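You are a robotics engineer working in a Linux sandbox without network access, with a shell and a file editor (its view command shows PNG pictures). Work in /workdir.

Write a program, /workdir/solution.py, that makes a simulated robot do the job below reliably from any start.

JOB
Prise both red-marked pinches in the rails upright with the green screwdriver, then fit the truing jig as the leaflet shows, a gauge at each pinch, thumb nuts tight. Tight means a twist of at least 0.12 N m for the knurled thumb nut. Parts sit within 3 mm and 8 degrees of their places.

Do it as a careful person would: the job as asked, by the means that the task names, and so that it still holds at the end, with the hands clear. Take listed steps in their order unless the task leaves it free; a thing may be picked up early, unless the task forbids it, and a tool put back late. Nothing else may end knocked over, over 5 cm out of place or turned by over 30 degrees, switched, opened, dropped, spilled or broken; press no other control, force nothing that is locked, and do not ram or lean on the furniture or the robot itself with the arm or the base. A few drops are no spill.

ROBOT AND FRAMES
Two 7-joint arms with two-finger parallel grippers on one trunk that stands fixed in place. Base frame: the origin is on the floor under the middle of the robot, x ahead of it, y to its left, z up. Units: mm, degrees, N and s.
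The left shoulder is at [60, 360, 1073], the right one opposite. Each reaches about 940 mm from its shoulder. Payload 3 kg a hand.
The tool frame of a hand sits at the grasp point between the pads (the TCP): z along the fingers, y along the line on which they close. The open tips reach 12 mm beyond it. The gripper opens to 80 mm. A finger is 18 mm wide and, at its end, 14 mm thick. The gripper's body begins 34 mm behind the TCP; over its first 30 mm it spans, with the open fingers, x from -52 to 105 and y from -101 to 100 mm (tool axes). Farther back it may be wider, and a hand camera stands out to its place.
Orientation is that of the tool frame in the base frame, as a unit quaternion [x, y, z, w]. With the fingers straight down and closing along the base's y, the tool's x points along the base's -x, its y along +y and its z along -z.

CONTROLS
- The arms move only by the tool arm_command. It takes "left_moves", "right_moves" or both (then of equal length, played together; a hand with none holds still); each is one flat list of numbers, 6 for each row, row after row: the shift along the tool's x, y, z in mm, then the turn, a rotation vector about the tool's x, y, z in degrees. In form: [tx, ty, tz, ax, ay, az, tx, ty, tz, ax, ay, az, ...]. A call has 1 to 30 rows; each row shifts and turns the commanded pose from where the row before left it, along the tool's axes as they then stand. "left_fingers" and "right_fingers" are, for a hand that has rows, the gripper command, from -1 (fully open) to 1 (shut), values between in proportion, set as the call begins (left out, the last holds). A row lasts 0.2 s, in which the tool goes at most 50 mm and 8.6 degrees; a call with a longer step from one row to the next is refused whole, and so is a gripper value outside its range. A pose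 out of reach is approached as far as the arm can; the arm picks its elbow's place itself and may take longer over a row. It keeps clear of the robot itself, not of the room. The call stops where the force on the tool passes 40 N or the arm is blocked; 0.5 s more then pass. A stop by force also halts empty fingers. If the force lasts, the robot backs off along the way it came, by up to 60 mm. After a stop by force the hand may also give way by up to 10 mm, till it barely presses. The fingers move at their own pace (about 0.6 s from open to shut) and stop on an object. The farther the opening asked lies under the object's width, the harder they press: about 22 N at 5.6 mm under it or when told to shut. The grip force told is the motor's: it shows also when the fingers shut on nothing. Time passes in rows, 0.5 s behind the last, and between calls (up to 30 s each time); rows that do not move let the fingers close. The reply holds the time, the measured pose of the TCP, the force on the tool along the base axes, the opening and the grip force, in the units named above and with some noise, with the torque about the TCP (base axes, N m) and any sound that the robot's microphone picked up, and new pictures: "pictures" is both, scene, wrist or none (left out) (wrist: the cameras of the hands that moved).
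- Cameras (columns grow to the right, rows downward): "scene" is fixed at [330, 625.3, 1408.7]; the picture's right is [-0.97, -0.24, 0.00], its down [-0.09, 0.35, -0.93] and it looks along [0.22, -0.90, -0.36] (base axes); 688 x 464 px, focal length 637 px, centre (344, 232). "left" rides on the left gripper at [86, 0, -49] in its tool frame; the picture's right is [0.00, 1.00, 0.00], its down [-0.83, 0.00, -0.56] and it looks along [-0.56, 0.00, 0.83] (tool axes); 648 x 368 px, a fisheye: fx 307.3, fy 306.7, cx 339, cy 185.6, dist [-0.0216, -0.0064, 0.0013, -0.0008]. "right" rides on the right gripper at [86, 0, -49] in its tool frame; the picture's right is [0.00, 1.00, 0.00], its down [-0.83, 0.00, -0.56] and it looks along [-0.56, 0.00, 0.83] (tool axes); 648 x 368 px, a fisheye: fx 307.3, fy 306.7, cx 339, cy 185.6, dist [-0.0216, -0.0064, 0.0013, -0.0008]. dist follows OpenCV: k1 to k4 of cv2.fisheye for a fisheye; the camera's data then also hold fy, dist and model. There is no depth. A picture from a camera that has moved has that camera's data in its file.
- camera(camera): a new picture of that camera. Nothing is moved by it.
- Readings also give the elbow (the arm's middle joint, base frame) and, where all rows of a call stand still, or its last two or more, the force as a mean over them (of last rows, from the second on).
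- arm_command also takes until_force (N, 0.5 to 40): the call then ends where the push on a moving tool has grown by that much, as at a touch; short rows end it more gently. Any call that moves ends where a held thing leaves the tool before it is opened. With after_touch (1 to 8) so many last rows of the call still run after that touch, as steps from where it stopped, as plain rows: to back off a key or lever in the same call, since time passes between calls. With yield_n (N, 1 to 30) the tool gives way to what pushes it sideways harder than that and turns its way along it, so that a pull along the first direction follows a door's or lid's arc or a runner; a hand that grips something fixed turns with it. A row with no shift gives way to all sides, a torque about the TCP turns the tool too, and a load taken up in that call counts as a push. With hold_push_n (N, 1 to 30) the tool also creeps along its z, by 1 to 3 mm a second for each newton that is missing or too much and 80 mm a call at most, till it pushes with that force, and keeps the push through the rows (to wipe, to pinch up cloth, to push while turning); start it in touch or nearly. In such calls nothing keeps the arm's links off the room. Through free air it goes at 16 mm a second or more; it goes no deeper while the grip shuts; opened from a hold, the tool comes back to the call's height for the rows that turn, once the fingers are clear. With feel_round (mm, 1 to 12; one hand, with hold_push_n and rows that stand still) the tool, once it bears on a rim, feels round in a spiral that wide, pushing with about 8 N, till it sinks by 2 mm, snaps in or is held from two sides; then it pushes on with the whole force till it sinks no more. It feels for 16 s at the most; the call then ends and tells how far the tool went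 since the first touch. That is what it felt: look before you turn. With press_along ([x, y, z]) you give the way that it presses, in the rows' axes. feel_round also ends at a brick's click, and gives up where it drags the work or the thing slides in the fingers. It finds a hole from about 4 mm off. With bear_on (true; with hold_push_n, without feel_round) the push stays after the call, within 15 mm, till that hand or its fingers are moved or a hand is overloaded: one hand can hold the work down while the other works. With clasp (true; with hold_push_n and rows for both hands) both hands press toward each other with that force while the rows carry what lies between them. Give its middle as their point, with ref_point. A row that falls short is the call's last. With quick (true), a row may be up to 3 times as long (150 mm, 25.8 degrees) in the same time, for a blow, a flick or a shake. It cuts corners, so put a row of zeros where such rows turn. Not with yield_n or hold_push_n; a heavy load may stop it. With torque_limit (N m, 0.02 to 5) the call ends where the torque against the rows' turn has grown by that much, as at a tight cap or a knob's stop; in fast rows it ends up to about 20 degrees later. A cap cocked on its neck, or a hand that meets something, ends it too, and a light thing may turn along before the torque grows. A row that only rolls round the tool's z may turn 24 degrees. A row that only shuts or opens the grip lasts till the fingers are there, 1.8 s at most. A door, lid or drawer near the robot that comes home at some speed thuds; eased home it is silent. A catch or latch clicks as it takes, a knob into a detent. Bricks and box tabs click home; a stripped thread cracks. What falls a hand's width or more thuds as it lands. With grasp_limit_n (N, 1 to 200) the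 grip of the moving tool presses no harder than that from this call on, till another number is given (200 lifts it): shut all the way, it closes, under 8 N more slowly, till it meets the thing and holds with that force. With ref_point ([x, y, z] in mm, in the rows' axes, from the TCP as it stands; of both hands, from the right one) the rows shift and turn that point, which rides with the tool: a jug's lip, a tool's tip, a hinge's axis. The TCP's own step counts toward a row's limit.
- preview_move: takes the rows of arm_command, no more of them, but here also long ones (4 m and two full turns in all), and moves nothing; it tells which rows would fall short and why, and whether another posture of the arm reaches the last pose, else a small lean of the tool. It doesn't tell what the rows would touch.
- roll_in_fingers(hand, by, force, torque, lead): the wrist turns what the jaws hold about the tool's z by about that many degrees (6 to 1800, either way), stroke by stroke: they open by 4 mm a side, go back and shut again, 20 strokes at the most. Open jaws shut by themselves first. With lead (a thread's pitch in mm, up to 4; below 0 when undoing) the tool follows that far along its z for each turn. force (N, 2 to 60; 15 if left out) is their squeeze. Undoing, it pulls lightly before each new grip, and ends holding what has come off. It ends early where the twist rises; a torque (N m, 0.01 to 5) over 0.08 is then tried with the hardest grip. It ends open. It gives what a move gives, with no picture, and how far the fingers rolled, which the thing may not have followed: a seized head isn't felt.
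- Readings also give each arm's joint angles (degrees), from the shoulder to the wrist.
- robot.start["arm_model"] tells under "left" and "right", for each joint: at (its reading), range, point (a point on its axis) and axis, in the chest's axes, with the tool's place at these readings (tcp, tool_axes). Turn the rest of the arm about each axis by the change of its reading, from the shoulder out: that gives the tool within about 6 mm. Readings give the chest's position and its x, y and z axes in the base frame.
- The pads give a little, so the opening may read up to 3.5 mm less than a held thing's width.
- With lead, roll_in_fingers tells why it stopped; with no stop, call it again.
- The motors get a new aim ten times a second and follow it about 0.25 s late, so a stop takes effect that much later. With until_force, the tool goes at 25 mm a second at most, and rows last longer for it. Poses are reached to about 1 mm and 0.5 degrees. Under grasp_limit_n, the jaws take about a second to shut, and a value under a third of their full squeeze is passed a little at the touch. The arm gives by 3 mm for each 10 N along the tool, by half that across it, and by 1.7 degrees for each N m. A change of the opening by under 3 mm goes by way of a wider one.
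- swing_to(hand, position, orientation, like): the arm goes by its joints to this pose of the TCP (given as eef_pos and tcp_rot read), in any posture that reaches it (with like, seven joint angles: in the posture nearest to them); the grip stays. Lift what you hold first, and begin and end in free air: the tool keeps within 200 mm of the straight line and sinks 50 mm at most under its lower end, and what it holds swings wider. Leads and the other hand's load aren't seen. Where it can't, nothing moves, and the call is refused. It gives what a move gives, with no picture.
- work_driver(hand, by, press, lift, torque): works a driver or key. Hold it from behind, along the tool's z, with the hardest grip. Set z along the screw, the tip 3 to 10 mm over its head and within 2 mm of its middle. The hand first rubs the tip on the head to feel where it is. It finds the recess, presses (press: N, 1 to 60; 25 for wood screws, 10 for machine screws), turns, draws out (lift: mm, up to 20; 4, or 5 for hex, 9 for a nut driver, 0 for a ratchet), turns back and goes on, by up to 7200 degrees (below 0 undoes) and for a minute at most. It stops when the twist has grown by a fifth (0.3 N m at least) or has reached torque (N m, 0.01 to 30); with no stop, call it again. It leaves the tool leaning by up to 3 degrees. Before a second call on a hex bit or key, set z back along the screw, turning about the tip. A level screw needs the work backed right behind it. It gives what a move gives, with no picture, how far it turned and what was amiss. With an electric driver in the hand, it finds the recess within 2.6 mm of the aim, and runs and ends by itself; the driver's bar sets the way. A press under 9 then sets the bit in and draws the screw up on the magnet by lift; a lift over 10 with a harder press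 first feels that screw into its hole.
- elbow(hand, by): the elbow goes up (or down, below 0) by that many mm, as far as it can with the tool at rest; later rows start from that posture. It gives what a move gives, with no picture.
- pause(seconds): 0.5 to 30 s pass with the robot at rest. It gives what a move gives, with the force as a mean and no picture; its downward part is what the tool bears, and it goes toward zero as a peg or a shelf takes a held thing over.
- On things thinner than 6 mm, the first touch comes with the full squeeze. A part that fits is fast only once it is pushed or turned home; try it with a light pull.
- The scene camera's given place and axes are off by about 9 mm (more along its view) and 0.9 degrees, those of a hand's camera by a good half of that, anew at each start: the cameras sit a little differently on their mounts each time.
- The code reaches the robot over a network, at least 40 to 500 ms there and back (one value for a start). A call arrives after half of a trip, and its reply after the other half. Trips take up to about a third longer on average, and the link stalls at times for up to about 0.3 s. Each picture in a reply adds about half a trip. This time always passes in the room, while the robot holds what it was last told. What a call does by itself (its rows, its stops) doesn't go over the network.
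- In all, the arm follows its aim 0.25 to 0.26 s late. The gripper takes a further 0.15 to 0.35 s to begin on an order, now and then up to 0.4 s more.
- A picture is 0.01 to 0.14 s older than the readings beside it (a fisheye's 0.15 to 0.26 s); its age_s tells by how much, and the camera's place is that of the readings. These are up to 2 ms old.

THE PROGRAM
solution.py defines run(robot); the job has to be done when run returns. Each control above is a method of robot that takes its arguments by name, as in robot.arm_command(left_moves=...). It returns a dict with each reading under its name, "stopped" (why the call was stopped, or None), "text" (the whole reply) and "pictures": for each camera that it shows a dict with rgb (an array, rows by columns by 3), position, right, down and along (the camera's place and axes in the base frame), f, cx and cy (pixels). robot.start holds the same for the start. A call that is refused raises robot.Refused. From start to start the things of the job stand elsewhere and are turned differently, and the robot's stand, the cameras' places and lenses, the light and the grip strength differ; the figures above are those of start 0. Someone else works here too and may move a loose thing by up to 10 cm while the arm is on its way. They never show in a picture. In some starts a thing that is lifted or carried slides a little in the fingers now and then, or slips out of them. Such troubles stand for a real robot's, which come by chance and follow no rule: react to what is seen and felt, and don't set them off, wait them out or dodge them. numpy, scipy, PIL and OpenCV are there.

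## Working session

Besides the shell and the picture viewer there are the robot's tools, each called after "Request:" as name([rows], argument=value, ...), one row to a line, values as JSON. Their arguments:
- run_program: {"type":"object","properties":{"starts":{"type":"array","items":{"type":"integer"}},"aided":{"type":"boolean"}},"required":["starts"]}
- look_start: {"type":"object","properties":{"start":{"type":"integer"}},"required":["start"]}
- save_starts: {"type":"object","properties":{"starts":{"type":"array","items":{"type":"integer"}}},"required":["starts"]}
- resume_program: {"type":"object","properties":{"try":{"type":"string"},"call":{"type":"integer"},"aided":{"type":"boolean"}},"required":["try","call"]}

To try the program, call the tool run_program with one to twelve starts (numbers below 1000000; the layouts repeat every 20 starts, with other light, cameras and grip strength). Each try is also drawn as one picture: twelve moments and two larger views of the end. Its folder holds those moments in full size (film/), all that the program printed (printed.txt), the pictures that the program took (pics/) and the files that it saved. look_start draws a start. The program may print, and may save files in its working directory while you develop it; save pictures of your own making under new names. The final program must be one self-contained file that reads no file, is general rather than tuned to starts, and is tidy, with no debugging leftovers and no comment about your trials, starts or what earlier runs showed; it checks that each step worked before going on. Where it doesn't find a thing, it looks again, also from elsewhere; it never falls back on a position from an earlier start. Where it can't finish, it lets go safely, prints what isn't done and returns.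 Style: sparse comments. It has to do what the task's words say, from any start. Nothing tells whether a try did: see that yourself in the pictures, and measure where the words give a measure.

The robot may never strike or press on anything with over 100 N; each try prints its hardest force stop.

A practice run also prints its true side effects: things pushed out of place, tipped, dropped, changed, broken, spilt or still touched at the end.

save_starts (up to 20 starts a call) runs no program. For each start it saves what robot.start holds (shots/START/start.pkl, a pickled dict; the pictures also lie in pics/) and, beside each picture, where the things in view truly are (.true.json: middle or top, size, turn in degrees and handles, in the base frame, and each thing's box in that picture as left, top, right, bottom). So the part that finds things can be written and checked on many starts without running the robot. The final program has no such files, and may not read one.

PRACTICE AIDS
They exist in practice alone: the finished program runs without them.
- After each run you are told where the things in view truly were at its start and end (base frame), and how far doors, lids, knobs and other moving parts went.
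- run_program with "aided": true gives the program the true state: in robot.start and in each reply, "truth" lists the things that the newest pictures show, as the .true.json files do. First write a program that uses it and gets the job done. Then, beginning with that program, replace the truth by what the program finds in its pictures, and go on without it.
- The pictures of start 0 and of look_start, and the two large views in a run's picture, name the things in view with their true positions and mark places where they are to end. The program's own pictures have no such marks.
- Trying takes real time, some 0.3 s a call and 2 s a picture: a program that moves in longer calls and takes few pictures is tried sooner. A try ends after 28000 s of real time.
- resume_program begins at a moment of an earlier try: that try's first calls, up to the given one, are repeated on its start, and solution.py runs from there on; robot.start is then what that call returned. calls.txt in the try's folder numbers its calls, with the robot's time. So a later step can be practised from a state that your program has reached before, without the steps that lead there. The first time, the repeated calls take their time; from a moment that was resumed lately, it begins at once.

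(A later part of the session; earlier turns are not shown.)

```bash
cd /workdir; cat src/i_bench.py
```

```text
# ---------------------------------------------------------------- getting about and looking

# For the left arm: the point on the plate to aim at, the hand's yaw, pitch and roll, and the distance.
CALIBRATION_VIEWS = [(30, 80, 30, -10, 0, 200), (-60, 120, 0, 10, -25, 260), (-60, -80, -60, -10, -25, 230),
                     (-60, 0, -150, -20, 0, 200), (-30, 120, -150, 45, 0, 230), (-60, -120, -200, 34, 25, 230)]


def view_turn(ray, yaw):
    """The hand's turn at this yaw that has the camera look against the ray, if there is one."""
    forward, aside, up = ray @ turn(Z, yaw)
    pitch = 26 + math.degrees(math.atan2(forward, up))
    return hand_turn(yaw, min(pitch, 40)) if abs(aside) < 0.55 and -55 < pitch < 57 else None


def find_plate(shot):
    """The plate as one camera sees it, by its known size: score and pose."""
    places, turns = grid(steps(300, 750, 12), steps(-300, 250, 12), [0]), yaw_turns(steps(-30, 30, 10))
    return best_fit(SHAPES['plate'].search(places + z * Z, turns, [shot], [6, 6, 10, 0, 0, 4], 2, 3)
                    for z in shot.tool.p[2] - steps(250, 410, 20))


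class Bench(Site):
    def __init__(self, robot):
        super().__init__()
        self.arms = self.left, self.right = Arm(robot, 'left'), Arm(robot, 'right')
        self.surveyed, self.last_seen = False, {}
        self.failed, self.used_spots = [], []

    def failures(self, tool):
        """How often the hand has failed at about this pose."""
        return sum(np.linalg.norm(tool([20 * X, 20 * Y]) - past([20 * X, 20 * Y])) < 8 for past in self.failed)

    def visits(self, spots):
        """How often a part has lately been laid down near the spots."""
        return sum(np.linalg.norm((spots - used)[..., :2], axis=-1) < 20 for used in self.used_spots[-3:])

    def other(self, arm):
        return self.right if arm is self.left else self.left

    def space(self, arm=None, without=None):
        """The obstacles, with the hand that isn't the given arm's. Till the survey is over, all stay well above."""
        points = [self.points(without)] + ([self.other(arm).points()] if arm else [])
        return Space(np.vstack(points), self.floor + (0 if self.surveyed else 45), self.plate.p[1] + WALL)

    def routes(self, arm, goal):
        """Clear ways to the goal: straight up, across, perhaps nearer to the robot, and straight down."""
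        space, ends = self.space(arm), (arm.tool, goal)
        lowest, farthest = min(end.p[2] for end in ends), max(end.p[0] for end in ends)
        for rise, pull in sorted(grid([0, 30, 60, 100, 150, 210, 280, 340], [0, 90, 180]), key=sum):
            raised = [end.shifted(Z * max(0, lowest + rise - end.p[2])) for end in ends]
            stops = [raised[0], *[end.shifted(X * min(0, farthest - pull - end.p[0])) for end in raised], raised[1]]
            path = [pose for a, b in zip(stops, stops[1:]) for pose in arm.between(a, b, 20, 8)]
            if all(arm.strain(pose) < 1.15 and arm.gap(space, pose, 14) >= 14 for pose in path[::-1]):
                stops = [b for a, b in zip([ends[0]] + stops, stops + [goal]) if not np.allclose(a([X, Y]), b([X, Y]))]
                if arm.manages(space, arm.through(stops)):
                    yield stops

    def travel(self, arm, goal):
        """Tells whether the hand got to the goal; None if the arm has no way there."""
        arm.raise_elbow()
        for stops in itertools.islice(self.routes(arm, goal), 5):
            if not stops or arm.reaches(stops):
                stopped = stops and arm.follow(stops, still=3, step=30 if arm.load else 45)
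                if not stopped or 'blocked' not in stopped:
                    return bool(not stopped and np.linalg.norm(arm.tool.p - goal.p) < 12)
                break
        note('no route', arm.side, goal.p - self.plate.p, arm.split(goal)[0][3:], round(arm.strain(goal), 2), arm.read('joint angles'))
        return None

    def unwind(self, arm):
        """Lifts the hand clear of everything, and swings the arm back to its first posture."""
        if arm.load and arm.load.kind is DRIVER:
            return False
        above = arm.tool.shifted(Z * max(0, arm.rest.p[2] - arm.tool.p[2]))
        if not any(self.travel(arm, above.shifted(share * (arm.rest.p - above.p))) for share in (0, 0.25, 0.5)):
            arm.follow([above], step=20)
        if arm.tool.p[2] < arm.rest.p[2] - 60:
            return False
        if not arm.load and arm.swing_to(arm.rest):
            note('unwind', arm.side, arm.read('joint angles'))
            return True
        # With the upper arm upright, the shoulder's joints can turn back while the hand hardly moves.
        if np.linalg.norm(self.other(arm).tool.p - arm.upright.p) > 400:
            arm.follow([arm.upright], step=30)
            if arm.swing_to(arm.upright):
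                note('unwind upright', arm.side, arm.read('joint angles'))
                return True
        note('unwind last', arm.side, arm.read('joint angles'), arm.reading['stopped'])
        return arm.swing_to(arm.rest)

    def go(self, arm, goal):
        arrived = self.travel(arm, goal)
        return self.unwind(arm) and self.travel(arm, goal) if arrived is None else arrived

    def park(self, arm):
        if np.linalg.norm(arm.tool.p - arm.rest.p) > 20 and not self.go(arm, arm.rest):
            arm.follow([arm.tool.shifted(Z * max(0, arm.rest.p[2] - arm.tool.p[2])), arm.rest], step=20)

    def use(self, arm):
        self.park(self.other(arm))
        if arm.wound and not arm.load:
            self.unwind(arm)
        return arm

    def nearer_arm(self, point):
        return self.left if point[1] > 60 else self.right

    def look(self, arm, point, taken=(), slants=(28,), distances=(150, 200), without=None):
        """A picture of the point, from another side than those taken, or None."""
        space, blockers, now = self.space(arm), self.space(arm, without), arm.split(arm.tool)[0][6]
        options = []
        for rank, slant in enumerate(slants):
            for ray in [turn(Z, a) @ turn(Y, slant) @ Z for a in range(0, 360, 30 if slant else 360)]:
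                cost = rank + 6 * (1 - blockers.line_gap(point + 20 * ray, point + distances[0] * ray, 14) / 14)
                cost += sum(6 * ramp(unit(shot.eye.p - point) @ ray, 0.65, 0.95) for shot in taken)
                for yaw, distance in grid(now + np.arange(-180, 180, 30), distances):
                    R = view_turn(ray, yaw)
                    if R is not None:
                        tool = Pose(point + distance * ray - R @ LENS, R)
                        options.append((cost + distance / 50 + arm.effort(tool), tool))
        tools = (tool for _, tool in sorted(options, key=lambda option: option[0]))
        free = (tool for tool in tools if arm.strain(tool) < 0.95 and arm.gap(space, tool, 15, 80) >= 15)
        for count, tool in enumerate(itertools.islice(free, 7)):
            if (self.go if count == 3 else self.travel)(arm, tool):
                return arm.shoot()

    def looks(self, arm, point, count, taken=(), **how):
        shots = list(taken)
        for _ in range(count):
            shots += filter(None, [self.look(arm, point, shots, **how)])
        return shots

    def overview(self):
        """Finds the plate, the leaflet and the stand roughly, from high above."""
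        for x, y, pitch in ((370, 0, 15), (400, 120, 0), (300, -120, 25)):
            shots = []
            for arm, side in ((self.right, -260), (self.left, 130)):
                if arm is self.left or y:
                    self.other(arm).follow([self.other(arm).rest])
                arm.follow([Pose([arm.shoulder[0] + x, side + y, arm.rest.p[2]], hand_turn(0, pitch))], still=3)
                shots.append(arm.shoot())
            (_, second), (score, self.fixed['plate']) = (find_plate(shot) for shot in shots)
            turns = self.plate.R @ yaw_turns(steps(-20, 20, 5))
            behind = self.on_mat(steps(50, 230, 8), steps(-150, 150, 12))
            around = self.on_mat(steps(-140, 300, 8), steps(-350, 320, 8))
            scores = [score, self.locate('leaflet', behind, turns, shots[1:]),
                      self.locate('stand', around, self.plate.R[None], shots[1:])]
            note('overview', np.round(scores, 2), self.plate.p, second.p)
            if min(scores) > 0 and np.linalg.norm(second.p - self.plate.p) < 40:
                self.fixed['driver'] = self.fixed['stand'] @ STOWED
                return shots
        raise Trouble('the plate, the leaflet and the screwdriver were not all found')

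    def on_mat(self, xs, ys):
        return self.plate(grid(xs, ys, [MAT]))

    def locate(self, name, places, turns, shots):
        score, self.fixed[name] = SHAPES[name].search(places, turns, shots, [6, 6, 0, 0, 0, 4])
        return score

    def relocate(self, name, shots, doubt):
        pose = Pose([*self.fixed[name].p[:2], self.floor], self.fixed[name].R)
        score, self.fixed[name] = SHAPES[name].refine(pose, shots, [doubt, doubt, 0, 0, 0, doubt / 3])
        note('relocate', name, round(score, 2), self.plate.local(self.fixed[name].p), round(heading(self.fixed[name].R[:, 0]), 1))
        return score

    def locate_board(self, shots):
        places = self.on_mat(steps(-80, 220, 10), steps(-300, 250, 10))
        self.locate('board', places, self.plate.R @ yaw_turns(steps(-20, 20, 10)), shots)

    def check_board(self, shots):
        for _ in range(2):
            if self.relocate('board', best_views(self, shots, self.fixed['board'](BOARD[2] * Z), 5, 70), 5) > 0.25:
                return
            self.locate_board(shots)
        raise Trouble('the parts board was not found')

    def calibrate(self, arm, shots):
        """Adds views of the plate to the shots, and fits the plate and the cameras to them."""
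        for attempt in range(3):
            for x, y, yaw, pitch, roll, distance in CALIBRATION_VIEWS:
                R = turn(Z, (yaw + 15 * attempt) * arm.sign) @ turn(X, roll * arm.sign) @ hand_turn(0, pitch)
                tool = Pose(self.plate([x, y * arm.sign, 0]) - R @ (GAZE * distance + LENS), R)
                if arm.gap(self.space(arm), tool, 20) >= 20 and self.go(arm, tool):
                    shots.append(arm.shoot())
            stripes, good = calibrate([shot for shot in shots if shot.arm is arm or shot.arm.mount.any()], self.plate)
            note('calibrate', arm.side, good, stripes.p, heading(stripes.R[:, 0]), arm.mount)
            if good:
                correction = stripes.shifted(-0.8 * Z) @ self.plate.inverse()
                self.fixed = {name: correction @ pose for name, pose in self.fixed.items()}
                return balance_colours(arm, shots, self.plate)
        raise Trouble('the %s camera could not be calibrated on the plate' % arm.side)

    def sweep(self, arms, spots, **how):
        """Pictures from above of all the spots that are nearer to one of these arms."""
        shots = []
        for arm in arms:
            left = [spot for spot in spots if self.nearer_arm(spot) is arm]
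            while left:
                spot = left.pop(np.argmin(np.linalg.norm(np.array(left) - arm.tool.p, axis=1)))
                shots += self.looks(self.use(arm), spot, 1, **{'slants': (0, 20), 'distances': (210, 260), **how})
        return shots

    def survey(self):
        """Finds the fixed things exactly, and the parts."""
        shots = self.overview()
        self.calibrate(self.left, shots)
        self.locate('tray', self.on_mat(steps(0, 160, 5), steps(-100, 60, 5)), self.plate.R[None], shots[1:])
        self.locate_board(shots[:2])
        views = self.looks(self.left, self.fixed['stand'](110 * Z), 3, slants=(40,), distances=(230, 280))
        self.relocate('stand', views, 5)
        self.relocate('leaflet', shots[1:], 5)
        self.fixed['driver'] = self.fixed['stand'] @ STOWED
        shots += self.sweep([self.left], self.spots(125, 40))
        self.calibrate(self.use(self.right), shots)
        shots += self.sweep([self.right], self.spots(125, 40))
        self.relocate('stand', views, 1)
        self.relocate('leaflet', shots, 2)
        self.relocate('tray', shots, 3)
        self.check_board(shots)
        self.fixed['driver'], self.surveyed = self.fixed['stand'] @ STOWED, True
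        find_parts(self, shots, KINDS, self.spots(2.2))
        report(self, shots)
        for kind in KINDS:
            if self.lacks(kind):
                self.follow_suspects(kind)

    def inspect(self, arm, part):
        """Looks at a part closely and renews its pose; forgets it if it isn't there."""
        plain = slope(part.up) < 3 and part.margin > 0.1
        shots = self.looks(self.use(arm), part.pose.p, 2 if plain else 3, without=part)
        if len(shots) < 2:
            return True
        seen = fit_part(self, part.kind, part.pose.p, shots, 6 if plain else 9)
        score, pose = part.kind.shape.refine(part.pose, shots, [1, 1, 1, 2, 2, 2])
        if score > seen.score + 0.15 and self.misfit(Part(part.kind, pose)) < 2:
            seen = Part(part.kind, pose, score)
        note('inspect', part.kind.name, arm.side, self.plate.local(seen.pose.p), round(slope(seen.pose.R[:, 2])), round(seen.score, 2), check(seen, shots))
        if seen.margin < 0.04 * part.misses - 0.02 or contested(self, seen, shots, part):
            note('  forget', keep(shots, 'forget', part.pose))
            self.parts.remove(part)
            self.dismissed.append(part)
            return False
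        part.steady = part.steady + 1 if np.linalg.norm(seen.pose.p - part.pose.p) < 3 else 0
        flipped = part.kind.round and seen.pose.R[:, 2] @ part.pose.R[:, 2] < 0
        part.pose, part.score = seen.pose @ FLIP if flipped else seen.pose, seen.score
        return True

    def follow_suspects(self, kind):
        """Looks closely at the likeliest of the doubtful finds; tells whether one was a part."""
        suspects = sorted((part for part in self.suspects if part.kind is kind), key=lambda part: -part.margin)
        self.suspects = [part for part in self.suspects if part.kind is not kind]
        known = lambda part: any(other.kind is kind and clash(part, other) for other in self.parts)
        for part in itertools.islice((part for part in suspects if not known(part) and not self.dismissals(part)), 4):
            self.parts.append(part)
            if self.inspect(self.nearer_arm(part.pose.p), part):
                return True
        return False

    def pick_out(self, kind, shots, spots):
        """Tells whether the shots, or a closer look, show one more part of this kind."""
        count = len(self.parts)
        find_parts(self, shots, [kind], spots)
        note('search', kind.name, len(shots), [(self.plate.local(p.pose.p), round(p.score, 2)) for p in self.parts[count:] + self.suspects], keep(shots, 'search', self.plate))
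        return len(self.parts) > count or self.follow_suspects(kind)

    def search_round(self, kind, point):
        near = lambda P, limit: P[np.linalg.norm((P - point)[:, :2], axis=1) < limit]
        point = np.r_[point[:2], self.level(point)]
        shots = self.looks(self.use(self.nearer_arm(point)), point, 3, distances=(210, 260))
        if self.pick_out(kind, shots, near(self.spots(2.2), 110)):
            return True
        shots += self.sweep(self.arms, near(self.spots(90, 20), 130))
        return self.pick_out(kind, shots, near(self.spots(2.2), 220))

    def search(self, kind):
        if self.follow_suspects(kind):
            return
        for slant, step in ((0, 110), (25, 110), (40, 90)):
            shots = self.sweep(self.arms, self.spots(step, 20), slants=(slant, 20))
            self.check_board(shots)
            if self.pick_out(kind, shots, self.spots(2.2)):
                return
            self.dismissed = []
        raise Trouble('a %s was not found' % kind.name)
```

Request:
run_program(starts=[120,147,137,138,122,123,124,125,126,128], aided=false)

```text
start 120: the program ran to its end; ended at 1871 s after 1040 calls; force stops 0; side effects: none; picture: runs/026_start120/film.png
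truly, at the start (base frame, mm): groove gauge middle [630.0, -203.0, 979.0], turned -90.0 degrees; groove gauge middle [630.0, -273.0, 979.0], turned -90.0 degrees; spacer middle [507.0, -335.0, 964.0], turned -8.0 degrees; spacer middle [622.0, -327.0, 964.0], turned -18.0 degrees; ball roller middle [564.0, -50.0, 979.0], turned -6.0 degrees; ball roller middle [552.0, -149.0, 973.0], turned -148.0 degrees; spacer middle [624.0, -61.0, 976.0], turned -53.0 degrees; spacer middle [492.0, -183.0, 983.0], turned 177.0 degrees; roller bridge middle [500.0, 1.0, 964.0], turned 147.0 degrees; knurled thumb nut middle [470.0, -234.0, 971.0], turned -50.0 degrees; knurled thumb nut middle [547.0, -338.0, 967.0], turned -14.0 degrees; green flat screwdriver middle [620.0, 225.0, 1070.0], turned 47.0 degrees; near pinched rail middle [588.0, 85.0, 982.0], turned to 18.0 degrees (shut -2.0, open 24.0); jig parts board middle [568.0, -238.0, 972.0], turned -90.0 degrees; jig leaflet middle [785.0, -20.0, 1093.0], turned -90.0 degrees; top tool cabinet drawer middle [571.0, -20.0, 872.0], slid to 0.0 (shut 0.0, open 375.0)
truly, at the end (base frame, mm): groove gauge middle [590.0, 85.0, 990.0], turned -91.0 degrees; groove gauge middle [590.0, -85.0, 990.0], turned -90.0 degrees; spacer middle [612.0, 0.0, 995.0], turned 37.0 degrees; spacer middle [567.0, 0.0, 995.0], turned 27.0 degrees; ball roller middle [567.0, 0.0, 985.0], turned -62.0 degrees; ball roller middle [613.0, 0.0, 985.0], turned 141.0 degrees; spacer middle [567.0, 0.0, 976.0], turned -9.0 degrees; roller bridge middle [590.0, 0.0, 1004.0], turned -90.0 degrees; knurled thumb nut middle [567.0, 0.0, 1016.0], turned -29.0 degrees; knurled thumb nut middle [613.0, 0.0, 1016.0], turned 42.0 degrees; green flat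 screwdriver middle [619.0, 226.0, 1071.0], turned -82.0 degrees; vice jaw middle [358.0, 600.0, 970.0], slid to 0.0 (shut 0.0, open 80.0); jig parts board middle [567.0, -238.0, 972.0], turned -90.0 degrees
truly, parts that move: near pinched rail turns from -2 (shut) to 24 (open) degrees: 18 at the start, -1.5 to 18 on the way, -1.5 at the end; top tool cabinet drawer slides from 0 (shut) to 375 (open) mm: 0 at the start, 0 to 0 on the way, 0 at the end; far pinched rail turns from -2 (shut) to 24 (open) degrees: 18 at the start, -0.8 to 18 on the way, -0.8 at the end; vice jaw slides from 0 (shut) to 80 (open) mm: 0 at the start, 0 to 0 on the way, 0 at the end; second tool cabinet drawer slides from 0 (shut) to 375 (open) mm: 0 at the start, 0 to 0 on the way, 0 at the end; bottom left small parts cabinet drawer slides from 0 (shut) to 125 (open) mm: 0 at the start, 0 to 0 on the way, 0 at the end; vice screw bar turns from 0 (shut) to 200 (open) degrees: 0 at the start, 0 to 0 on the way, 0 at the end; bottom right small parts cabinet drawer slides from 0 (shut) to 125 (open) mm: 0 at the start, 0 to 0 on the way, 0 at the end
Done: both pinches are upright and the jig is fitted.

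start 147: the program ran to its end; ended at 2730 s after 1240 calls; force stops 1, the hardest at 40 N; side effects: none; picture: runs/026_start147/film.png
truly, at the start (base frame, mm): groove gauge middle [562.0, -190.0, 973.0], turned 108.0 degrees; groove gauge middle [515.0, -346.0, 979.0], turned -93.0 degrees; spacer middle [378.0, -76.0, 964.0], turned 31.0 degrees; spacer middle [403.0, -223.0, 964.0], turned 25.0 degrees; ball roller middle [419.0, -26.0, 965.0], turned -163.0 degrees; ball roller middle [612.0, -343.0, 965.0], turned -3.0 degrees; spacer middle [512.0, 35.0, 976.0], turned -48.0 degrees; spacer middle [365.0, -382.0, 964.0], turned -72.0 degrees; roller bridge middle [416.0, 184.0, 964.0], turned 6.0 degrees; knurled thumb nut middle [431.0, -132.0, 971.0], turned -89.0 degrees; knurled thumb nut middle [413.0, -340.0, 986.0], turned -46.0 degrees; green flat screwdriver middle [520.0, 175.0, 1070.0], turned 47.0 degrees; jig parts board middle [454.0, -309.0, 972.0], turned -93.0 degrees; near pinched rail middle [488.0, 35.0, 982.0], turned to 18.0 degrees (shut -2.0, open 24.0); far pinched rail middle [492.0, -135.0, 982.0], turned to 18.0 degrees (shut -2.0, open 24.0); jig leaflet middle [685.0, -70.0, 1093.0], turned -90.0 degrees
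truly, at the end (base frame, mm): groove gauge middle [490.0, 36.0, 990.0], turned 90.0 degrees; groove gauge middle [490.0, -135.0, 990.0], turned -90.0 degrees; spacer middle [467.0, -50.0, 995.0], turned 70.0 degrees; ball roller middle [467.0, -50.0, 985.0], turned -178.0 degrees; ball roller middle [513.0, -50.0, 985.0], turned 86.0 degrees; spacer middle [513.0, -50.0, 995.0], turned -12.0 degrees; roller bridge middle [490.0, -50.0, 1004.0], turned 90.0 degrees; knurled thumb nut middle [467.0, -50.0, 1016.0], turned 149.0 degrees; knurled thumb nut middle [513.0, -50.0, 1016.0], turned -42.0 degrees; green flat screwdriver middle [520.0, 175.0, 1070.0], turned -29.0 degrees; jig parts board middle [454.0, -308.0, 972.0], turned -93.0 degrees
truly, parts that move: near pinched rail turns from -2 (shut) to 24 (open) degrees: 18 at the start, -1.3 to 18 on the way, -1.3 at the end; far pinched rail turns from -2 (shut) to 24 (open) degrees: 18 at the start, -1.2 to 18 on the way, -1.2 at the end; top tool cabinet drawer slides from 0 (shut) to 375 (open) mm: 0 at the start, 0 to 0 on the way, 0 at the end; second tool cabinet drawer slides from 0 (shut) to 375 (open) mm: 0 at the start, 0 to 0 on the way, 0 at the end; bottom left small parts cabinet drawer slides from 0 (shut) to 125 (open) mm: 0 at the start, 0 to 0 on the way, 0 at the end; vice jaw slides from 0 (shut) to 80 (open) mm: 0 at the start, 0 to 0 on the way, 0 at the end; middle left small parts cabinet drawer slides from 0 (shut) to 125 (open) mm: 0 at the start, 0 to 0 on the way, 0 at the end; vice screw bar turns from 0 (shut) to 200 (open) degrees: 0 at the start, 0 to 0 on the way, 0 at the end
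Done: both pinches are upright and the jig is fitted.

start 137: the program ran to its end; ended at 1452 s after 728 calls; force stops 0; side effects: none; picture: runs/026_start137/film.png
truly, at the start (base frame, mm): groove gauge middle [600.0, -271.0, 973.0], turned -4.0 degrees; groove gauge middle [543.0, -311.0, 973.0], turned -73.0 degrees; spacer middle [355.0, 65.0, 964.0], turned -122.0 degrees; spacer middle [486.0, -258.0, 983.0], turned 155.0 degrees; ball roller middle [359.0, -331.0, 965.0], turned 124.0 degrees; ball roller middle [387.0, -84.0, 974.0], turned 117.0 degrees; spacer middle [458.0, 43.0, 978.0], turned -108.0 degrees; spacer middle [459.0, -16.0, 978.0], turned -124.0 degrees; roller bridge middle [381.0, 172.0, 964.0], turned -83.0 degrees; knurled thumb nut middle [471.0, -125.0, 979.0], turned 38.0 degrees; knurled thumb nut middle [462.0, -333.0, 967.0], turned -61.0 degrees; green flat screwdriver middle [470.0, 225.0, 1070.0], turned 47.0 degrees; jig leaflet middle [635.0, -20.0, 1093.0], turned -90.0 degrees; near pinched rail middle [438.0, 85.0, 982.0], turned to 18.0 degrees (shut -2.0, open 24.0); far pinched rail middle [442.0, -85.0, 982.0], turned to 18.0 degrees (shut -2.0, open 24.0); jig parts board middle [418.0, -238.0, 972.0], turned -90.0 degrees
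truly, at the end (base frame, mm): groove gauge middle [440.0, 86.0, 990.0], turned 90.0 degrees; groove gauge middle [440.0, -87.0, 989.0], turned -89.0 degrees; spacer middle [417.0, 0.0, 995.0], turned -122.0 degrees; spacer middle [463.0, 0.0, 995.0], turned -174.0 degrees; ball roller middle [462.0, 0.0, 985.0], turned 34.0 degrees; ball roller middle [417.0, 0.0, 985.0], turned 105.0 degrees; roller bridge middle [440.0, 0.0, 1004.0], turned -90.0 degrees; knurled thumb nut middle [417.0, 0.0, 1016.0], turned 69.0 degrees; knurled thumb nut middle [463.0, 0.0, 1016.0], turned -2.0 degrees; green flat screwdriver middle [470.0, 225.0, 1070.0], turned 50.0 degrees; jig parts board middle [418.0, -238.0, 972.0], turned -90.0 degrees
truly, parts that move: near pinched rail turns from -2 (shut) to 24 (open) degrees: 18 at the start, -1.1 to 18 on the way, -1.1 at the end; far pinched rail turns from -2 (shut) to 24 (open) degrees: 18 at the start, -0.2 to 18 on the way, -0.2 at the end; top tool cabinet drawer slides from 0 (shut) to 375 (open) mm: 0 at the start, 0 to 0 on the way, 0 at the end; bottom second small parts cabinet drawer slides from 0 (shut) to 125 (open) mm: 0 at the start, 0 to 0 on the way, 0 at the end; vice jaw slides from 0 (shut) to 80 (open) mm: 0 at the start, 0 to 0 on the way, 0 at the end; vice screw bar turns from 0 (shut) to 200 (open) degrees: 0 at the start, 0 to 0 on the way, 0 at the end; second tool cabinet drawer slides from 0 (shut) to 375 (open) mm: 0 at the start, 0 to 0 on the way, 0 at the end; bottom right small parts cabinet drawer slides from 0 (shut) to 125 (open) mm: 0 at the start, 0 to 0 on the way, 0 at the end
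Done: both pinches are upright and the jig is fitted.

start 138: the program ran to its end; ended at 2084 s after 838 calls; force stops 0; side effects: none; picture: runs/026_start138/film.png
truly, at the start (base frame, mm): groove gauge middle [496.0, -194.0, 973.0], turned 70.0 degrees; groove gauge middle [524.0, -379.0, 973.0], turned -22.0 degrees; spacer middle [580.0, -328.0, 964.0], turned 25.0 degrees; spacer middle [410.0, -111.0, 976.0], turned 26.0 degrees; ball roller middle [356.0, 68.0, 965.0], turned -116.0 degrees; ball roller middle [440.0, -384.0, 965.0], turned -59.0 degrees; spacer middle [527.0, -284.0, 969.0], turned -93.0 degrees; spacer middle [321.0, -187.0, 964.0], turned 50.0 degrees; roller bridge middle [388.0, 216.0, 964.0], turned 27.0 degrees; knurled thumb nut middle [399.0, -298.0, 986.0], turned -168.0 degrees; knurled thumb nut middle [440.0, -323.0, 986.0], turned -90.0 degrees; green flat screwdriver middle [470.0, 175.0, 1070.0], turned 47.0 degrees; jig leaflet middle [635.0, -70.0, 1093.0], turned -90.0 degrees; near pinched rail middle [438.0, 35.0, 982.0], turned to 18.0 degrees (shut -2.0, open 24.0); jig parts board middle [418.0, -288.0, 972.0], turned -90.0 degrees; far pinched rail middle [442.0, -135.0, 982.0], turned to 18.0 degrees (shut -2.0, open 24.0)
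truly, at the end (base frame, mm): groove gauge middle [440.0, 36.0, 990.0], turned 90.0 degrees; groove gauge middle [440.0, -133.0, 990.0], turned -90.0 degrees; spacer middle [463.0, -50.0, 995.0], turned -21.0 degrees; ball roller middle [417.0, -50.0, 985.0], turned -85.0 degrees; ball roller middle [463.0, -50.0, 985.0], turned -149.0 degrees; spacer middle [417.0, -50.0, 995.0], turned 66.0 degrees; roller bridge middle [440.0, -50.0, 1004.0], turned 90.0 degrees; knurled thumb nut middle [417.0, -50.0, 1016.0], turned -128.0 degrees; knurled thumb nut middle [463.0, -50.0, 1016.0], turned 79.0 degrees; green flat screwdriver middle [469.0, 175.0, 1070.0], turned 33.0 degrees; jig parts board middle [418.0, -288.0, 972.0], turned -90.0 degrees
truly, parts that move: near pinched rail turns from -2 (shut) to 24 (open) degrees: 18 at the start, -1.4 to 18 on the way, -1.4 at the end; far pinched rail turns from -2 (shut) to 24 (open) degrees: 18 at the start, -1.4 to 18 on the way, -1.4 at the end; top tool cabinet drawer slides from 0 (shut) to 375 (open) mm: 0 at the start, 0 to 0 on the way, 0 at the end; second tool cabinet drawer slides from 0 (shut) to 375 (open) mm: 0 at the start, 0 to 0 on the way, 0 at the end; vice jaw slides from 0 (shut) to 80 (open) mm: 0 at the start, 0 to 0 on the way, 0 at the end; bottom right small parts cabinet drawer slides from 0 (shut) to 125 (open) mm: 0 at the start, 0 to 0 on the way, 0 at the end; bottom left small parts cabinet drawer slides from 0 (shut) to 125 (open) mm: 0 at the start, 0 to 0 on the way, 0 at the end; middle left small parts cabinet drawer slides from 0 (shut) to 125 (open) mm: 0 at the start, 0 to 0 on the way, 0 at the end
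Done: both pinches are upright and the jig is fitted.

start 122: the program ran to its end; ended at 1587 s after 709 calls; force stops 0; side effects: none; picture: runs/026_start122/film.png
truly, at the start (base frame, mm): groove gauge middle [617.0, -326.0, 979.0], turned -89.0 degrees; groove gauge middle [690.0, -422.0, 973.0], turned -43.0 degrees; spacer middle [509.0, -164.0, 964.0], turned 108.0 degrees; spacer middle [654.0, -128.0, 964.0], turned 114.0 degrees; ball roller middle [621.0, -30.0, 977.0], turned -61.0 degrees; ball roller middle [502.0, -66.0, 965.0], turned 26.0 degrees; spacer middle [461.0, -226.0, 964.0], turned -110.0 degrees; spacer middle [598.0, -439.0, 964.0], turned -25.0 degrees; roller bridge middle [507.0, 29.0, 964.0], turned -121.0 degrees; knurled thumb nut middle [562.0, -357.0, 986.0], turned 34.0 degrees; knurled thumb nut middle [578.0, -397.0, 986.0], turned -89.0 degrees; green flat screwdriver middle [620.0, 125.0, 1070.0], turned 47.0 degrees; near pinched rail middle [588.0, -15.0, 982.0], turned to 18.0 degrees (shut -2.0, open 24.0); jig parts board middle [556.0, -362.0, 972.0], turned -89.0 degrees; far pinched rail middle [592.0, -185.0, 982.0], turned to 18.0 degrees (shut -2.0, open 24.0); jig leaflet middle [784.0, -132.0, 1093.0], turned -91.0 degrees
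truly, at the end (base frame, mm): groove gauge middle [590.0, -16.0, 990.0], turned -90.0 degrees; groove gauge middle [590.0, -185.0, 990.0], turned -90.0 degrees; ball roller middle [613.0, -100.0, 985.0], turned -46.0 degrees; ball roller middle [567.0, -100.0, 985.0], turned 41.0 degrees; spacer middle [567.0, -100.0, 995.0], turned -111.0 degrees; spacer middle [613.0, -100.0, 995.0], turned -84.0 degrees; roller bridge middle [590.0, -100.0, 1004.0], turned -90.0 degrees; knurled thumb nut middle [567.0, -100.0, 1016.0], turned 65.0 degrees; knurled thumb nut middle [613.0, -100.0, 1016.0], turned -58.0 degrees; vice jaw middle [358.0, 500.0, 970.0], slid to 0.0 (shut 0.0, open 80.0); jig parts board middle [556.0, -362.0, 972.0], turned -89.0 degrees; green flat screwdriver middle [619.0, 126.0, 1070.0], turned 31.0 degrees
truly, parts that move: near pinched rail turns from -2 (shut) to 24 (open) degrees: 18 at the start, -1 to 18 on the way, -1 at the end; far pinched rail turns from -2 (shut) to 24 (open) degrees: 18 at the start, -1.2 to 18 on the way, -1.2 at the end; top tool cabinet drawer slides from 0 (shut) to 375 (open) mm: 0 at the start, 0 to 0 on the way, 0 at the end; vice jaw slides from 0 (shut) to 80 (open) mm: 0 at the start, 0 to 0 on the way, 0 at the end; vice screw bar turns from 0 (shut) to 200 (open) degrees: 0 at the start, 0 to 0 on the way, 0 at the end; second tool cabinet drawer slides from 0 (shut) to 375 (open) mm: 0 at the start, 0 to 0 on the way, 0 at the end; bottom right small parts cabinet drawer slides from 0 (shut) to 125 (open) mm: 0 at the start, 0 to 0 on the way, 0 at the end; third tool cabinet drawer slides from 0 (shut) to 375 (open) mm: 0 at the start, 0 to 0 on the way, 0 at the end
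Done: both pinches are upright and the jig is fitted.

start 123: the program ran to its end; ended at 1559 s after 836 calls; force stops 0; side effects: none; picture: runs/026_start123/film.png
truly, at the start (base frame, mm): groove gauge middle [480.0, -203.0, 979.0], turned -90.0 degrees; groove gauge middle [463.0, -324.0, 973.0], turned -14.0 degrees; spacer middle [315.0, 142.0, 964.0], turned 32.0 degrees; spacer middle [339.0, 23.0, 964.0], turned -169.0 degrees; ball roller middle [375.0, 103.0, 965.0], turned 26.0 degrees; ball roller middle [467.0, 39.0, 979.0], turned -94.0 degrees; spacer middle [514.0, -199.0, 964.0], turned -94.0 degrees; spacer middle [323.0, -314.0, 964.0], turned 146.0 degrees; roller bridge middle [405.0, 244.0, 964.0], turned 5.0 degrees; knurled thumb nut middle [376.0, -144.0, 967.0], turned 117.0 degrees; knurled thumb nut middle [403.0, -319.0, 967.0], turned -150.0 degrees; green flat screwdriver middle [470.0, 225.0, 1070.0], turned 47.0 degrees; jig leaflet middle [635.0, -20.0, 1093.0], turned -90.0 degrees; bottom left small parts cabinet drawer middle [921.0, 136.0, 1240.0], slid to 0.0 (shut 0.0, open 125.0); near pinched rail middle [438.0, 85.0, 982.0], turned to 18.0 degrees (shut -2.0, open 24.0); middle right small parts cabinet drawer middle [921.0, -155.0, 1337.0], slid to 0.0 (shut 0.0, open 125.0)
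truly, at the end (base frame, mm): groove gauge middle [440.0, 85.0, 990.0], turned -90.0 degrees; groove gauge middle [440.0, -86.0, 990.0], turned -90.0 degrees; spacer middle [417.0, 0.0, 976.0], turned 175.0 degrees; ball roller middle [463.0, 0.0, 985.0], turned 44.0 degrees; ball roller middle [417.0, 0.0, 985.0], turned -127.0 degrees; spacer middle [417.0, 0.0, 995.0], turned -95.0 degrees; spacer middle [463.0, 0.0, 995.0], turned 100.0 degrees; roller bridge middle [439.0, 0.0, 1004.0], turned 91.0 degrees; knurled thumb nut middle [417.0, 0.0, 1016.0], turned -2.0 degrees; knurled thumb nut middle [463.0, 0.0, 1016.0], turned -176.0 degrees; green flat screwdriver middle [470.0, 226.0, 1070.0], turned 31.0 degrees; jig parts board middle [418.0, -238.0, 972.0], turned -90.0 degrees
truly, parts that move: bottom left small parts cabinet drawer slides from 0 (shut) to 125 (open) mm: 0 at the start, 0 to 0 on the way, 0 at the end; near pinched rail turns from -2 (shut) to 24 (open) degrees: 18 at the start, -0.9 to 18 on the way, -0.9 at the end; middle right small parts cabinet drawer slides from 0 (shut) to 125 (open) mm: 0 at the start, 0 to 0 on the way, 0 at the end; far pinched rail turns from -2 (shut) to 24 (open) degrees: 18 at the start, -1.4 to 18 on the way, -1.4 at the end; top tool cabinet drawer slides from 0 (shut) to 375 (open) mm: 0 at the start, 0 to 0 on the way, 0 at the end; second tool cabinet drawer slides from 0 (shut) to 375 (open) mm: 0 at the start, 0 to 0 on the way, 0 at the end; vice jaw slides from 0 (shut) to 80 (open) mm: 0 at the start, 0 to 0 on the way, 0 at the end; vice screw bar turns from 0 (shut) to 200 (open) degrees: 0 at the start, 0 to 0 on the way, 0 at the end
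Done: both pinches are upright and the jig is fitted.

start 124: the program ran to its end; ended at 3252 s after 1054 calls; force stops 2, the hardest at 45 N; side effects: none; picture: runs/026_start124/film.png
truly, at the start (base frame, mm): groove gauge middle [564.0, -209.0, 979.0], turned -89.0 degrees; groove gauge middle [565.0, -279.0, 979.0], turned -89.0 degrees; spacer middle [580.0, -322.0, 964.0], turned 75.0 degrees; spacer middle [667.0, -292.0, 964.0], turned -103.0 degrees; ball roller middle [426.0, 125.0, 965.0], turned -116.0 degrees; ball roller middle [448.0, -14.0, 965.0], turned 51.0 degrees; spacer middle [475.0, -96.0, 964.0], turned -54.0 degrees; spacer middle [415.0, -117.0, 964.0], turned 116.0 degrees; roller bridge middle [463.0, 219.0, 964.0], turned 161.0 degrees; knurled thumb nut middle [566.0, -135.0, 979.0], turned -166.0 degrees; knurled thumb nut middle [525.0, -280.0, 986.0], turned -89.0 degrees; green flat screwdriver middle [570.0, 225.0, 1070.0], turned 47.0 degrees; near pinched rail middle [538.0, 85.0, 982.0], turned to 18.0 degrees (shut -2.0, open 24.0); jig parts board middle [503.0, -245.0, 972.0], turned -89.0 degrees; far pinched rail middle [542.0, -85.0, 982.0], turned to 18.0 degrees (shut -2.0, open 24.0); jig leaflet middle [732.0, -29.0, 1093.0], turned -91.0 degrees
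truly, at the end (base frame, mm): groove gauge middle [540.0, 85.0, 990.0], turned -90.0 degrees; groove gauge middle [540.0, -85.0, 990.0], turned -90.0 degrees; spacer middle [517.0, 0.0, 995.0], turned 134.0 degrees; spacer middle [563.0, 0.0, 995.0], turned -147.0 degrees; ball roller middle [563.0, 0.0, 985.0], turned -133.0 degrees; ball roller middle [517.0, 0.0, 985.0], turned 50.0 degrees; spacer middle [517.0, 0.0, 976.0], turned -69.0 degrees; roller bridge middle [540.0, 0.0, 1004.0], turned 91.0 degrees; knurled thumb nut middle [517.0, 0.0, 1016.0], turned 137.0 degrees; knurled thumb nut middle [563.0, 0.0, 1020.0], turned -159.0 degrees; far pinched rail middle [544.0, -85.0, 982.0], turned to -1.0 degrees (shut -2.0, open 24.0); top tool cabinet drawer middle [521.0, -20.0, 872.0], slid to 0.0 (shut 0.0, open 375.0); jig leaflet middle [733.0, -28.0, 1093.0], turned -90.0 degrees; green flat screwdriver middle [570.0, 226.0, 1070.0], turned 26.0 degrees; second tool cabinet drawer middle [521.0, -20.0, 779.0], slid to 0.0 (shut 0.0, open 375.0); jig parts board middle [501.0, -245.0, 972.0], turned -89.0 degrees
truly, parts that move: near pinched rail turns from -2 (shut) to 24 (open) degrees: 18 at the start, -1.1 to 18 on the way, -1.1 at the end; far pinched rail turns from -2 (shut) to 24 (open) degrees: 18 at the start, -1 to 18 on the way, -1 at the end; top tool cabinet drawer slides from 0 (shut) to 375 (open) mm: 0 at the start, 0 to 0 on the way, 0 at the end; vice jaw slides from 0 (shut) to 80 (open) mm: 0 at the start, 0 to 0 on the way, 0 at the end; second tool cabinet drawer slides from 0 (shut) to 375 (open) mm: 0 at the start, 0 to 0 on the way, 0 at the end; bottom right small parts cabinet drawer slides from 0 (shut) to 125 (open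) mm: 0 at the start, 0 to 0 on the way, 0 at the end; vice screw bar turns from 0 (shut) to 200 (open) degrees: 0 at the start, 0 to 0 on the way, 0 at the end; third tool cabinet drawer slides from 0 (shut) to 375 (open) mm: 0 at the start, 0 to 0 on the way, 0 at the end
time cap

start 125: the program ran to its end; ended at 1520 s after 669 calls; force stops 0; side effects: none; picture: runs/026_start125/film.png
truly, at the start (base frame, mm): groove gauge middle [630.0, -203.0, 979.0], turned -90.0 degrees; groove gauge middle [686.0, -328.0, 973.0], turned -111.0 degrees; spacer middle [461.0, -183.0, 964.0], turned 93.0 degrees; spacer middle [671.0, -85.0, 964.0], turned 141.0 degrees; ball roller middle [472.0, -123.0, 965.0], turned 17.0 degrees; ball roller middle [455.0, -319.0, 972.0], turned -164.0 degrees; spacer middle [708.0, -267.0, 964.0], turned 18.0 degrees; spacer middle [544.0, -337.0, 964.0], turned -18.0 degrees; roller bridge middle [519.0, 237.0, 964.0], turned 100.0 degrees; knurled thumb nut middle [570.0, -174.0, 986.0], turned -53.0 degrees; knurled thumb nut middle [590.0, -341.0, 967.0], turned -52.0 degrees; green flat screwdriver middle [620.0, 225.0, 1070.0], turned 47.0 degrees; jig parts board middle [568.0, -238.0, 972.0], turned -90.0 degrees; near pinched rail middle [588.0, 85.0, 982.0], turned to 18.0 degrees (shut -2.0, open 24.0); far pinched rail middle [592.0, -85.0, 982.0], turned to 18.0 degrees (shut -2.0, open 24.0); jig leaflet middle [785.0, -20.0, 1093.0], turned -90.0 degrees
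truly, at the end (base frame, mm): groove gauge middle [590.0, 84.0, 990.0], turned -90.0 degrees; groove gauge middle [590.0, -86.0, 990.0], turned -90.0 degrees; ball roller middle [567.0, 0.0, 985.0], turned 17.0 degrees; ball roller middle [613.0, 0.0, 985.0], turned -136.0 degrees; spacer middle [567.0, 0.0, 995.0], turned 21.0 degrees; spacer middle [613.0, 0.0, 995.0], turned -81.0 degrees; roller bridge middle [590.0, 0.0, 1004.0], turned 90.0 degrees; knurled thumb nut middle [567.0, 0.0, 1016.0], turned -28.0 degrees; knurled thumb nut middle [613.0, 0.0, 1016.0], turned 9.0 degrees; green flat screwdriver middle [619.0, 225.0, 1070.0], turned -15.0 degrees; vice jaw middle [358.0, 600.0, 970.0], slid to 0.0 (shut 0.0, open 80.0); jig parts board middle [568.0, -238.0, 972.0], turned -90.0 degrees
truly, parts that move: near pinched rail turns from -2 (shut) to 24 (open) degrees: 18 at the start, -1.1 to 18 on the way, -1.1 at the end; far pinched rail turns from -2 (shut) to 24 (open) degrees: 18 at the start, -1.5 to 18 on the way, -1.5 at the end; top tool cabinet drawer slides from 0 (shut) to 375 (open) mm: 0 at the start, 0 to 0 on the way, 0 at the end; vice jaw slides from 0 (shut) to 80 (open) mm: 0 at the start, 0 to 0 on the way, 0 at the end; second tool cabinet drawer slides from 0 (shut) to 375 (open) mm: 0 at the start, 0 to 0 on the way, 0 at the end; bottom left small parts cabinet drawer slides from 0 (shut) to 125 (open) mm: 0 at the start, 0 to 0 on the way, 0 at the end; vice screw bar turns from 0 (shut) to 200 (open) degrees: 0 at the start, 0 to 0 on the way, 0 at the end; third tool cabinet drawer slides from 0 (shut) to 375 (open) mm: 0 at the start, 0 to 0 on the way, 0 at the end
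Done: both pinches are upright and the jig is fitted.

start 126: the program ran to its end; ended at 1651 s after 785 calls; force stops 1, the hardest at 55 N; side effects: none; picture: runs/026_start126/film.png
truly, at the start (base frame, mm): groove gauge middle [480.0, -203.0, 979.0], turned -90.0 degrees; groove gauge middle [591.0, -302.0, 973.0], turned 89.0 degrees; spacer middle [368.0, 156.0, 964.0], turned 143.0 degrees; spacer middle [380.0, -141.0, 964.0], turned 103.0 degrees; ball roller middle [500.0, -100.0, 972.0], turned -109.0 degrees; ball roller middle [499.0, -41.0, 972.0], turned 117.0 degrees; spacer middle [348.0, -342.0, 964.0], turned 159.0 degrees; spacer middle [523.0, -263.0, 964.0], turned 90.0 degrees; roller bridge middle [377.0, 227.0, 964.0], turned -54.0 degrees; knurled thumb nut middle [440.0, -203.0, 986.0], turned -90.0 degrees; knurled thumb nut middle [531.0, -337.0, 967.0], turned 27.0 degrees; green flat screwdriver middle [470.0, 225.0, 1070.0], turned 47.0 degrees; jig parts board middle [418.0, -238.0, 972.0], turned -90.0 degrees; jig leaflet middle [635.0, -20.0, 1093.0], turned -90.0 degrees; near pinched rail middle [438.0, 85.0, 982.0], turned to 18.0 degrees (shut -2.0, open 24.0); far pinched rail middle [442.0, -85.0, 982.0], turned to 18.0 degrees (shut -2.0, open 24.0)
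truly, at the end (base frame, mm): groove gauge middle [440.0, 85.0, 990.0], turned -90.0 degrees; groove gauge middle [440.0, -85.0, 990.0], turned 90.0 degrees; ball roller middle [463.0, 0.0, 985.0], turned -79.0 degrees; ball roller middle [417.0, 0.0, 985.0], turned 135.0 degrees; spacer middle [463.0, 0.0, 995.0], turned -141.0 degrees; spacer middle [417.0, 0.0, 995.0], turned 89.0 degrees; roller bridge middle [440.0, -1.0, 1004.0], turned -90.0 degrees; knurled thumb nut middle [417.0, 0.0, 1016.0], turned -129.0 degrees; knurled thumb nut middle [463.0, 0.0, 1016.0], turned 15.0 degrees; green flat screwdriver middle [469.0, 226.0, 1070.0], turned 30.0 degrees; jig parts board middle [418.0, -238.0, 972.0], turned -90.0 degrees
truly, parts that move: near pinched rail turns from -2 (shut) to 24 (open) degrees: 18 at the start, -1.3 to 18 on the way, -1.3 at the end; far pinched rail turns from -2 (shut) to 24 (open) degrees: 18 at the start, -0.6 to 18 on the way, -0.6 at the end; top tool cabinet drawer slides from 0 (shut) to 375 (open) mm: 0 at the start, 0 to 0 on the way, 0 at the end; vice jaw slides from 0 (shut) to 80 (open) mm: 0 at the start, 0 to 0 on the way, 0 at the end; bottom right small parts cabinet drawer slides from 0 (shut) to 125 (open) mm: 0 at the start, 0 to 0 on the way, 0 at the end; bottom left small parts cabinet drawer slides from 0 (shut) to 125 (open) mm: 0 at the start, 0 to 0 on the way, 0 at the end; second tool cabinet drawer slides from 0 (shut) to 375 (open) mm: 0 at the start, 0 to 0 on the way, 0 at the end; bottom third small parts cabinet drawer slides from 0 (shut) to 125 (open) mm: 0 at the start, 0 to 0 on the way, 0 at the end
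Done: both pinches are upright and the jig is fitted.

start 128: the program ran to its end; ended at 1403 s after 659 calls; force stops 0; side effects: none; picture: runs/026_start128/film.png
truly, at the start (base frame, mm): groove gauge middle [616.0, -216.0, 973.0], turned 95.0 degrees; groove gauge middle [580.0, -273.0, 979.0], turned -90.0 degrees; spacer middle [408.0, -106.0, 964.0], turned 61.0 degrees; spacer middle [509.0, 13.0, 976.0], turned -80.0 degrees; ball roller middle [458.0, 41.0, 965.0], turned -56.0 degrees; ball roller middle [603.0, -143.0, 965.0], turned 172.0 degrees; spacer middle [566.0, -26.0, 976.0], turned -114.0 degrees; spacer middle [645.0, -280.0, 964.0], turned 27.0 degrees; roller bridge middle [424.0, 205.0, 964.0], turned -31.0 degrees; knurled thumb nut middle [521.0, -119.0, 981.0], turned 85.0 degrees; knurled thumb nut middle [502.0, -297.0, 986.0], turned 176.0 degrees; jig parts board middle [518.0, -238.0, 972.0], turned -90.0 degrees; green flat screwdriver middle [570.0, 225.0, 1070.0], turned 47.0 degrees; far pinched rail middle [542.0, -85.0, 982.0], turned to 18.0 degrees (shut -2.0, open 24.0); near pinched rail middle [538.0, 85.0, 982.0], turned to 18.0 degrees (shut -2.0, open 24.0); jig leaflet middle [735.0, -20.0, 1093.0], turned -90.0 degrees
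truly, at the end (base frame, mm): groove gauge middle [540.0, 85.0, 990.0], turned 90.0 degrees; groove gauge middle [540.0, -86.0, 990.0], turned -89.0 degrees; spacer middle [518.0, 0.0, 995.0], turned 74.0 degrees; spacer middle [517.0, -1.0, 976.0], turned -33.0 degrees; ball roller middle [517.0, -1.0, 985.0], turned -56.0 degrees; ball roller middle [563.0, 0.0, 985.0], turned 172.0 degrees; spacer middle [563.0, 0.0, 995.0], turned -1.0 degrees; roller bridge middle [540.0, 0.0, 1004.0], turned -90.0 degrees; knurled thumb nut middle [517.0, 0.0, 1016.0], turned 113.0 degrees; knurled thumb nut middle [563.0, 0.0, 1016.0], turned 62.0 degrees; green flat screwdriver middle [570.0, 226.0, 1070.0], turned 31.0 degrees; jig parts board middle [518.0, -238.0, 972.0], turned -90.0 degrees
truly, parts that move: far pinched rail turns from -2 (shut) to 24 (open) degrees: 18 at the start, -1 to 18 on the way, -1 at the end; near pinched rail turns from -2 (shut) to 24 (open) degrees: 18 at the start, -1.5 to 18 on the way, -1.5 at the end; top tool cabinet drawer slides from 0 (shut) to 375 (open) mm: 0 at the start, 0 to 0 on the way, 0 at the end; vice jaw slides from 0 (shut) to 80 (open) mm: 0 at the start, 0 to 0 on the way, 0 at the end; bottom left small parts cabinet drawer slides from 0 (shut) to 125 (open) mm: 0 at the start, 0 to 0 on the way, 0 at the end; second tool cabinet drawer slides from 0 (shut) to 375 (open) mm: 0 at the start, 0 to 0 on the way, 0 at the end; bottom right small parts cabinet drawer slides from 0 (shut) to 125 (open) mm: 0 at the start, 0 to 0 on the way, 0 at the end; vice screw bar turns from 0 (shut) to 200 (open) degrees: 0 at the start, 0 to 0 on the way, 0 at the end
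Done: both pinches are upright and the jig is fitted.
```

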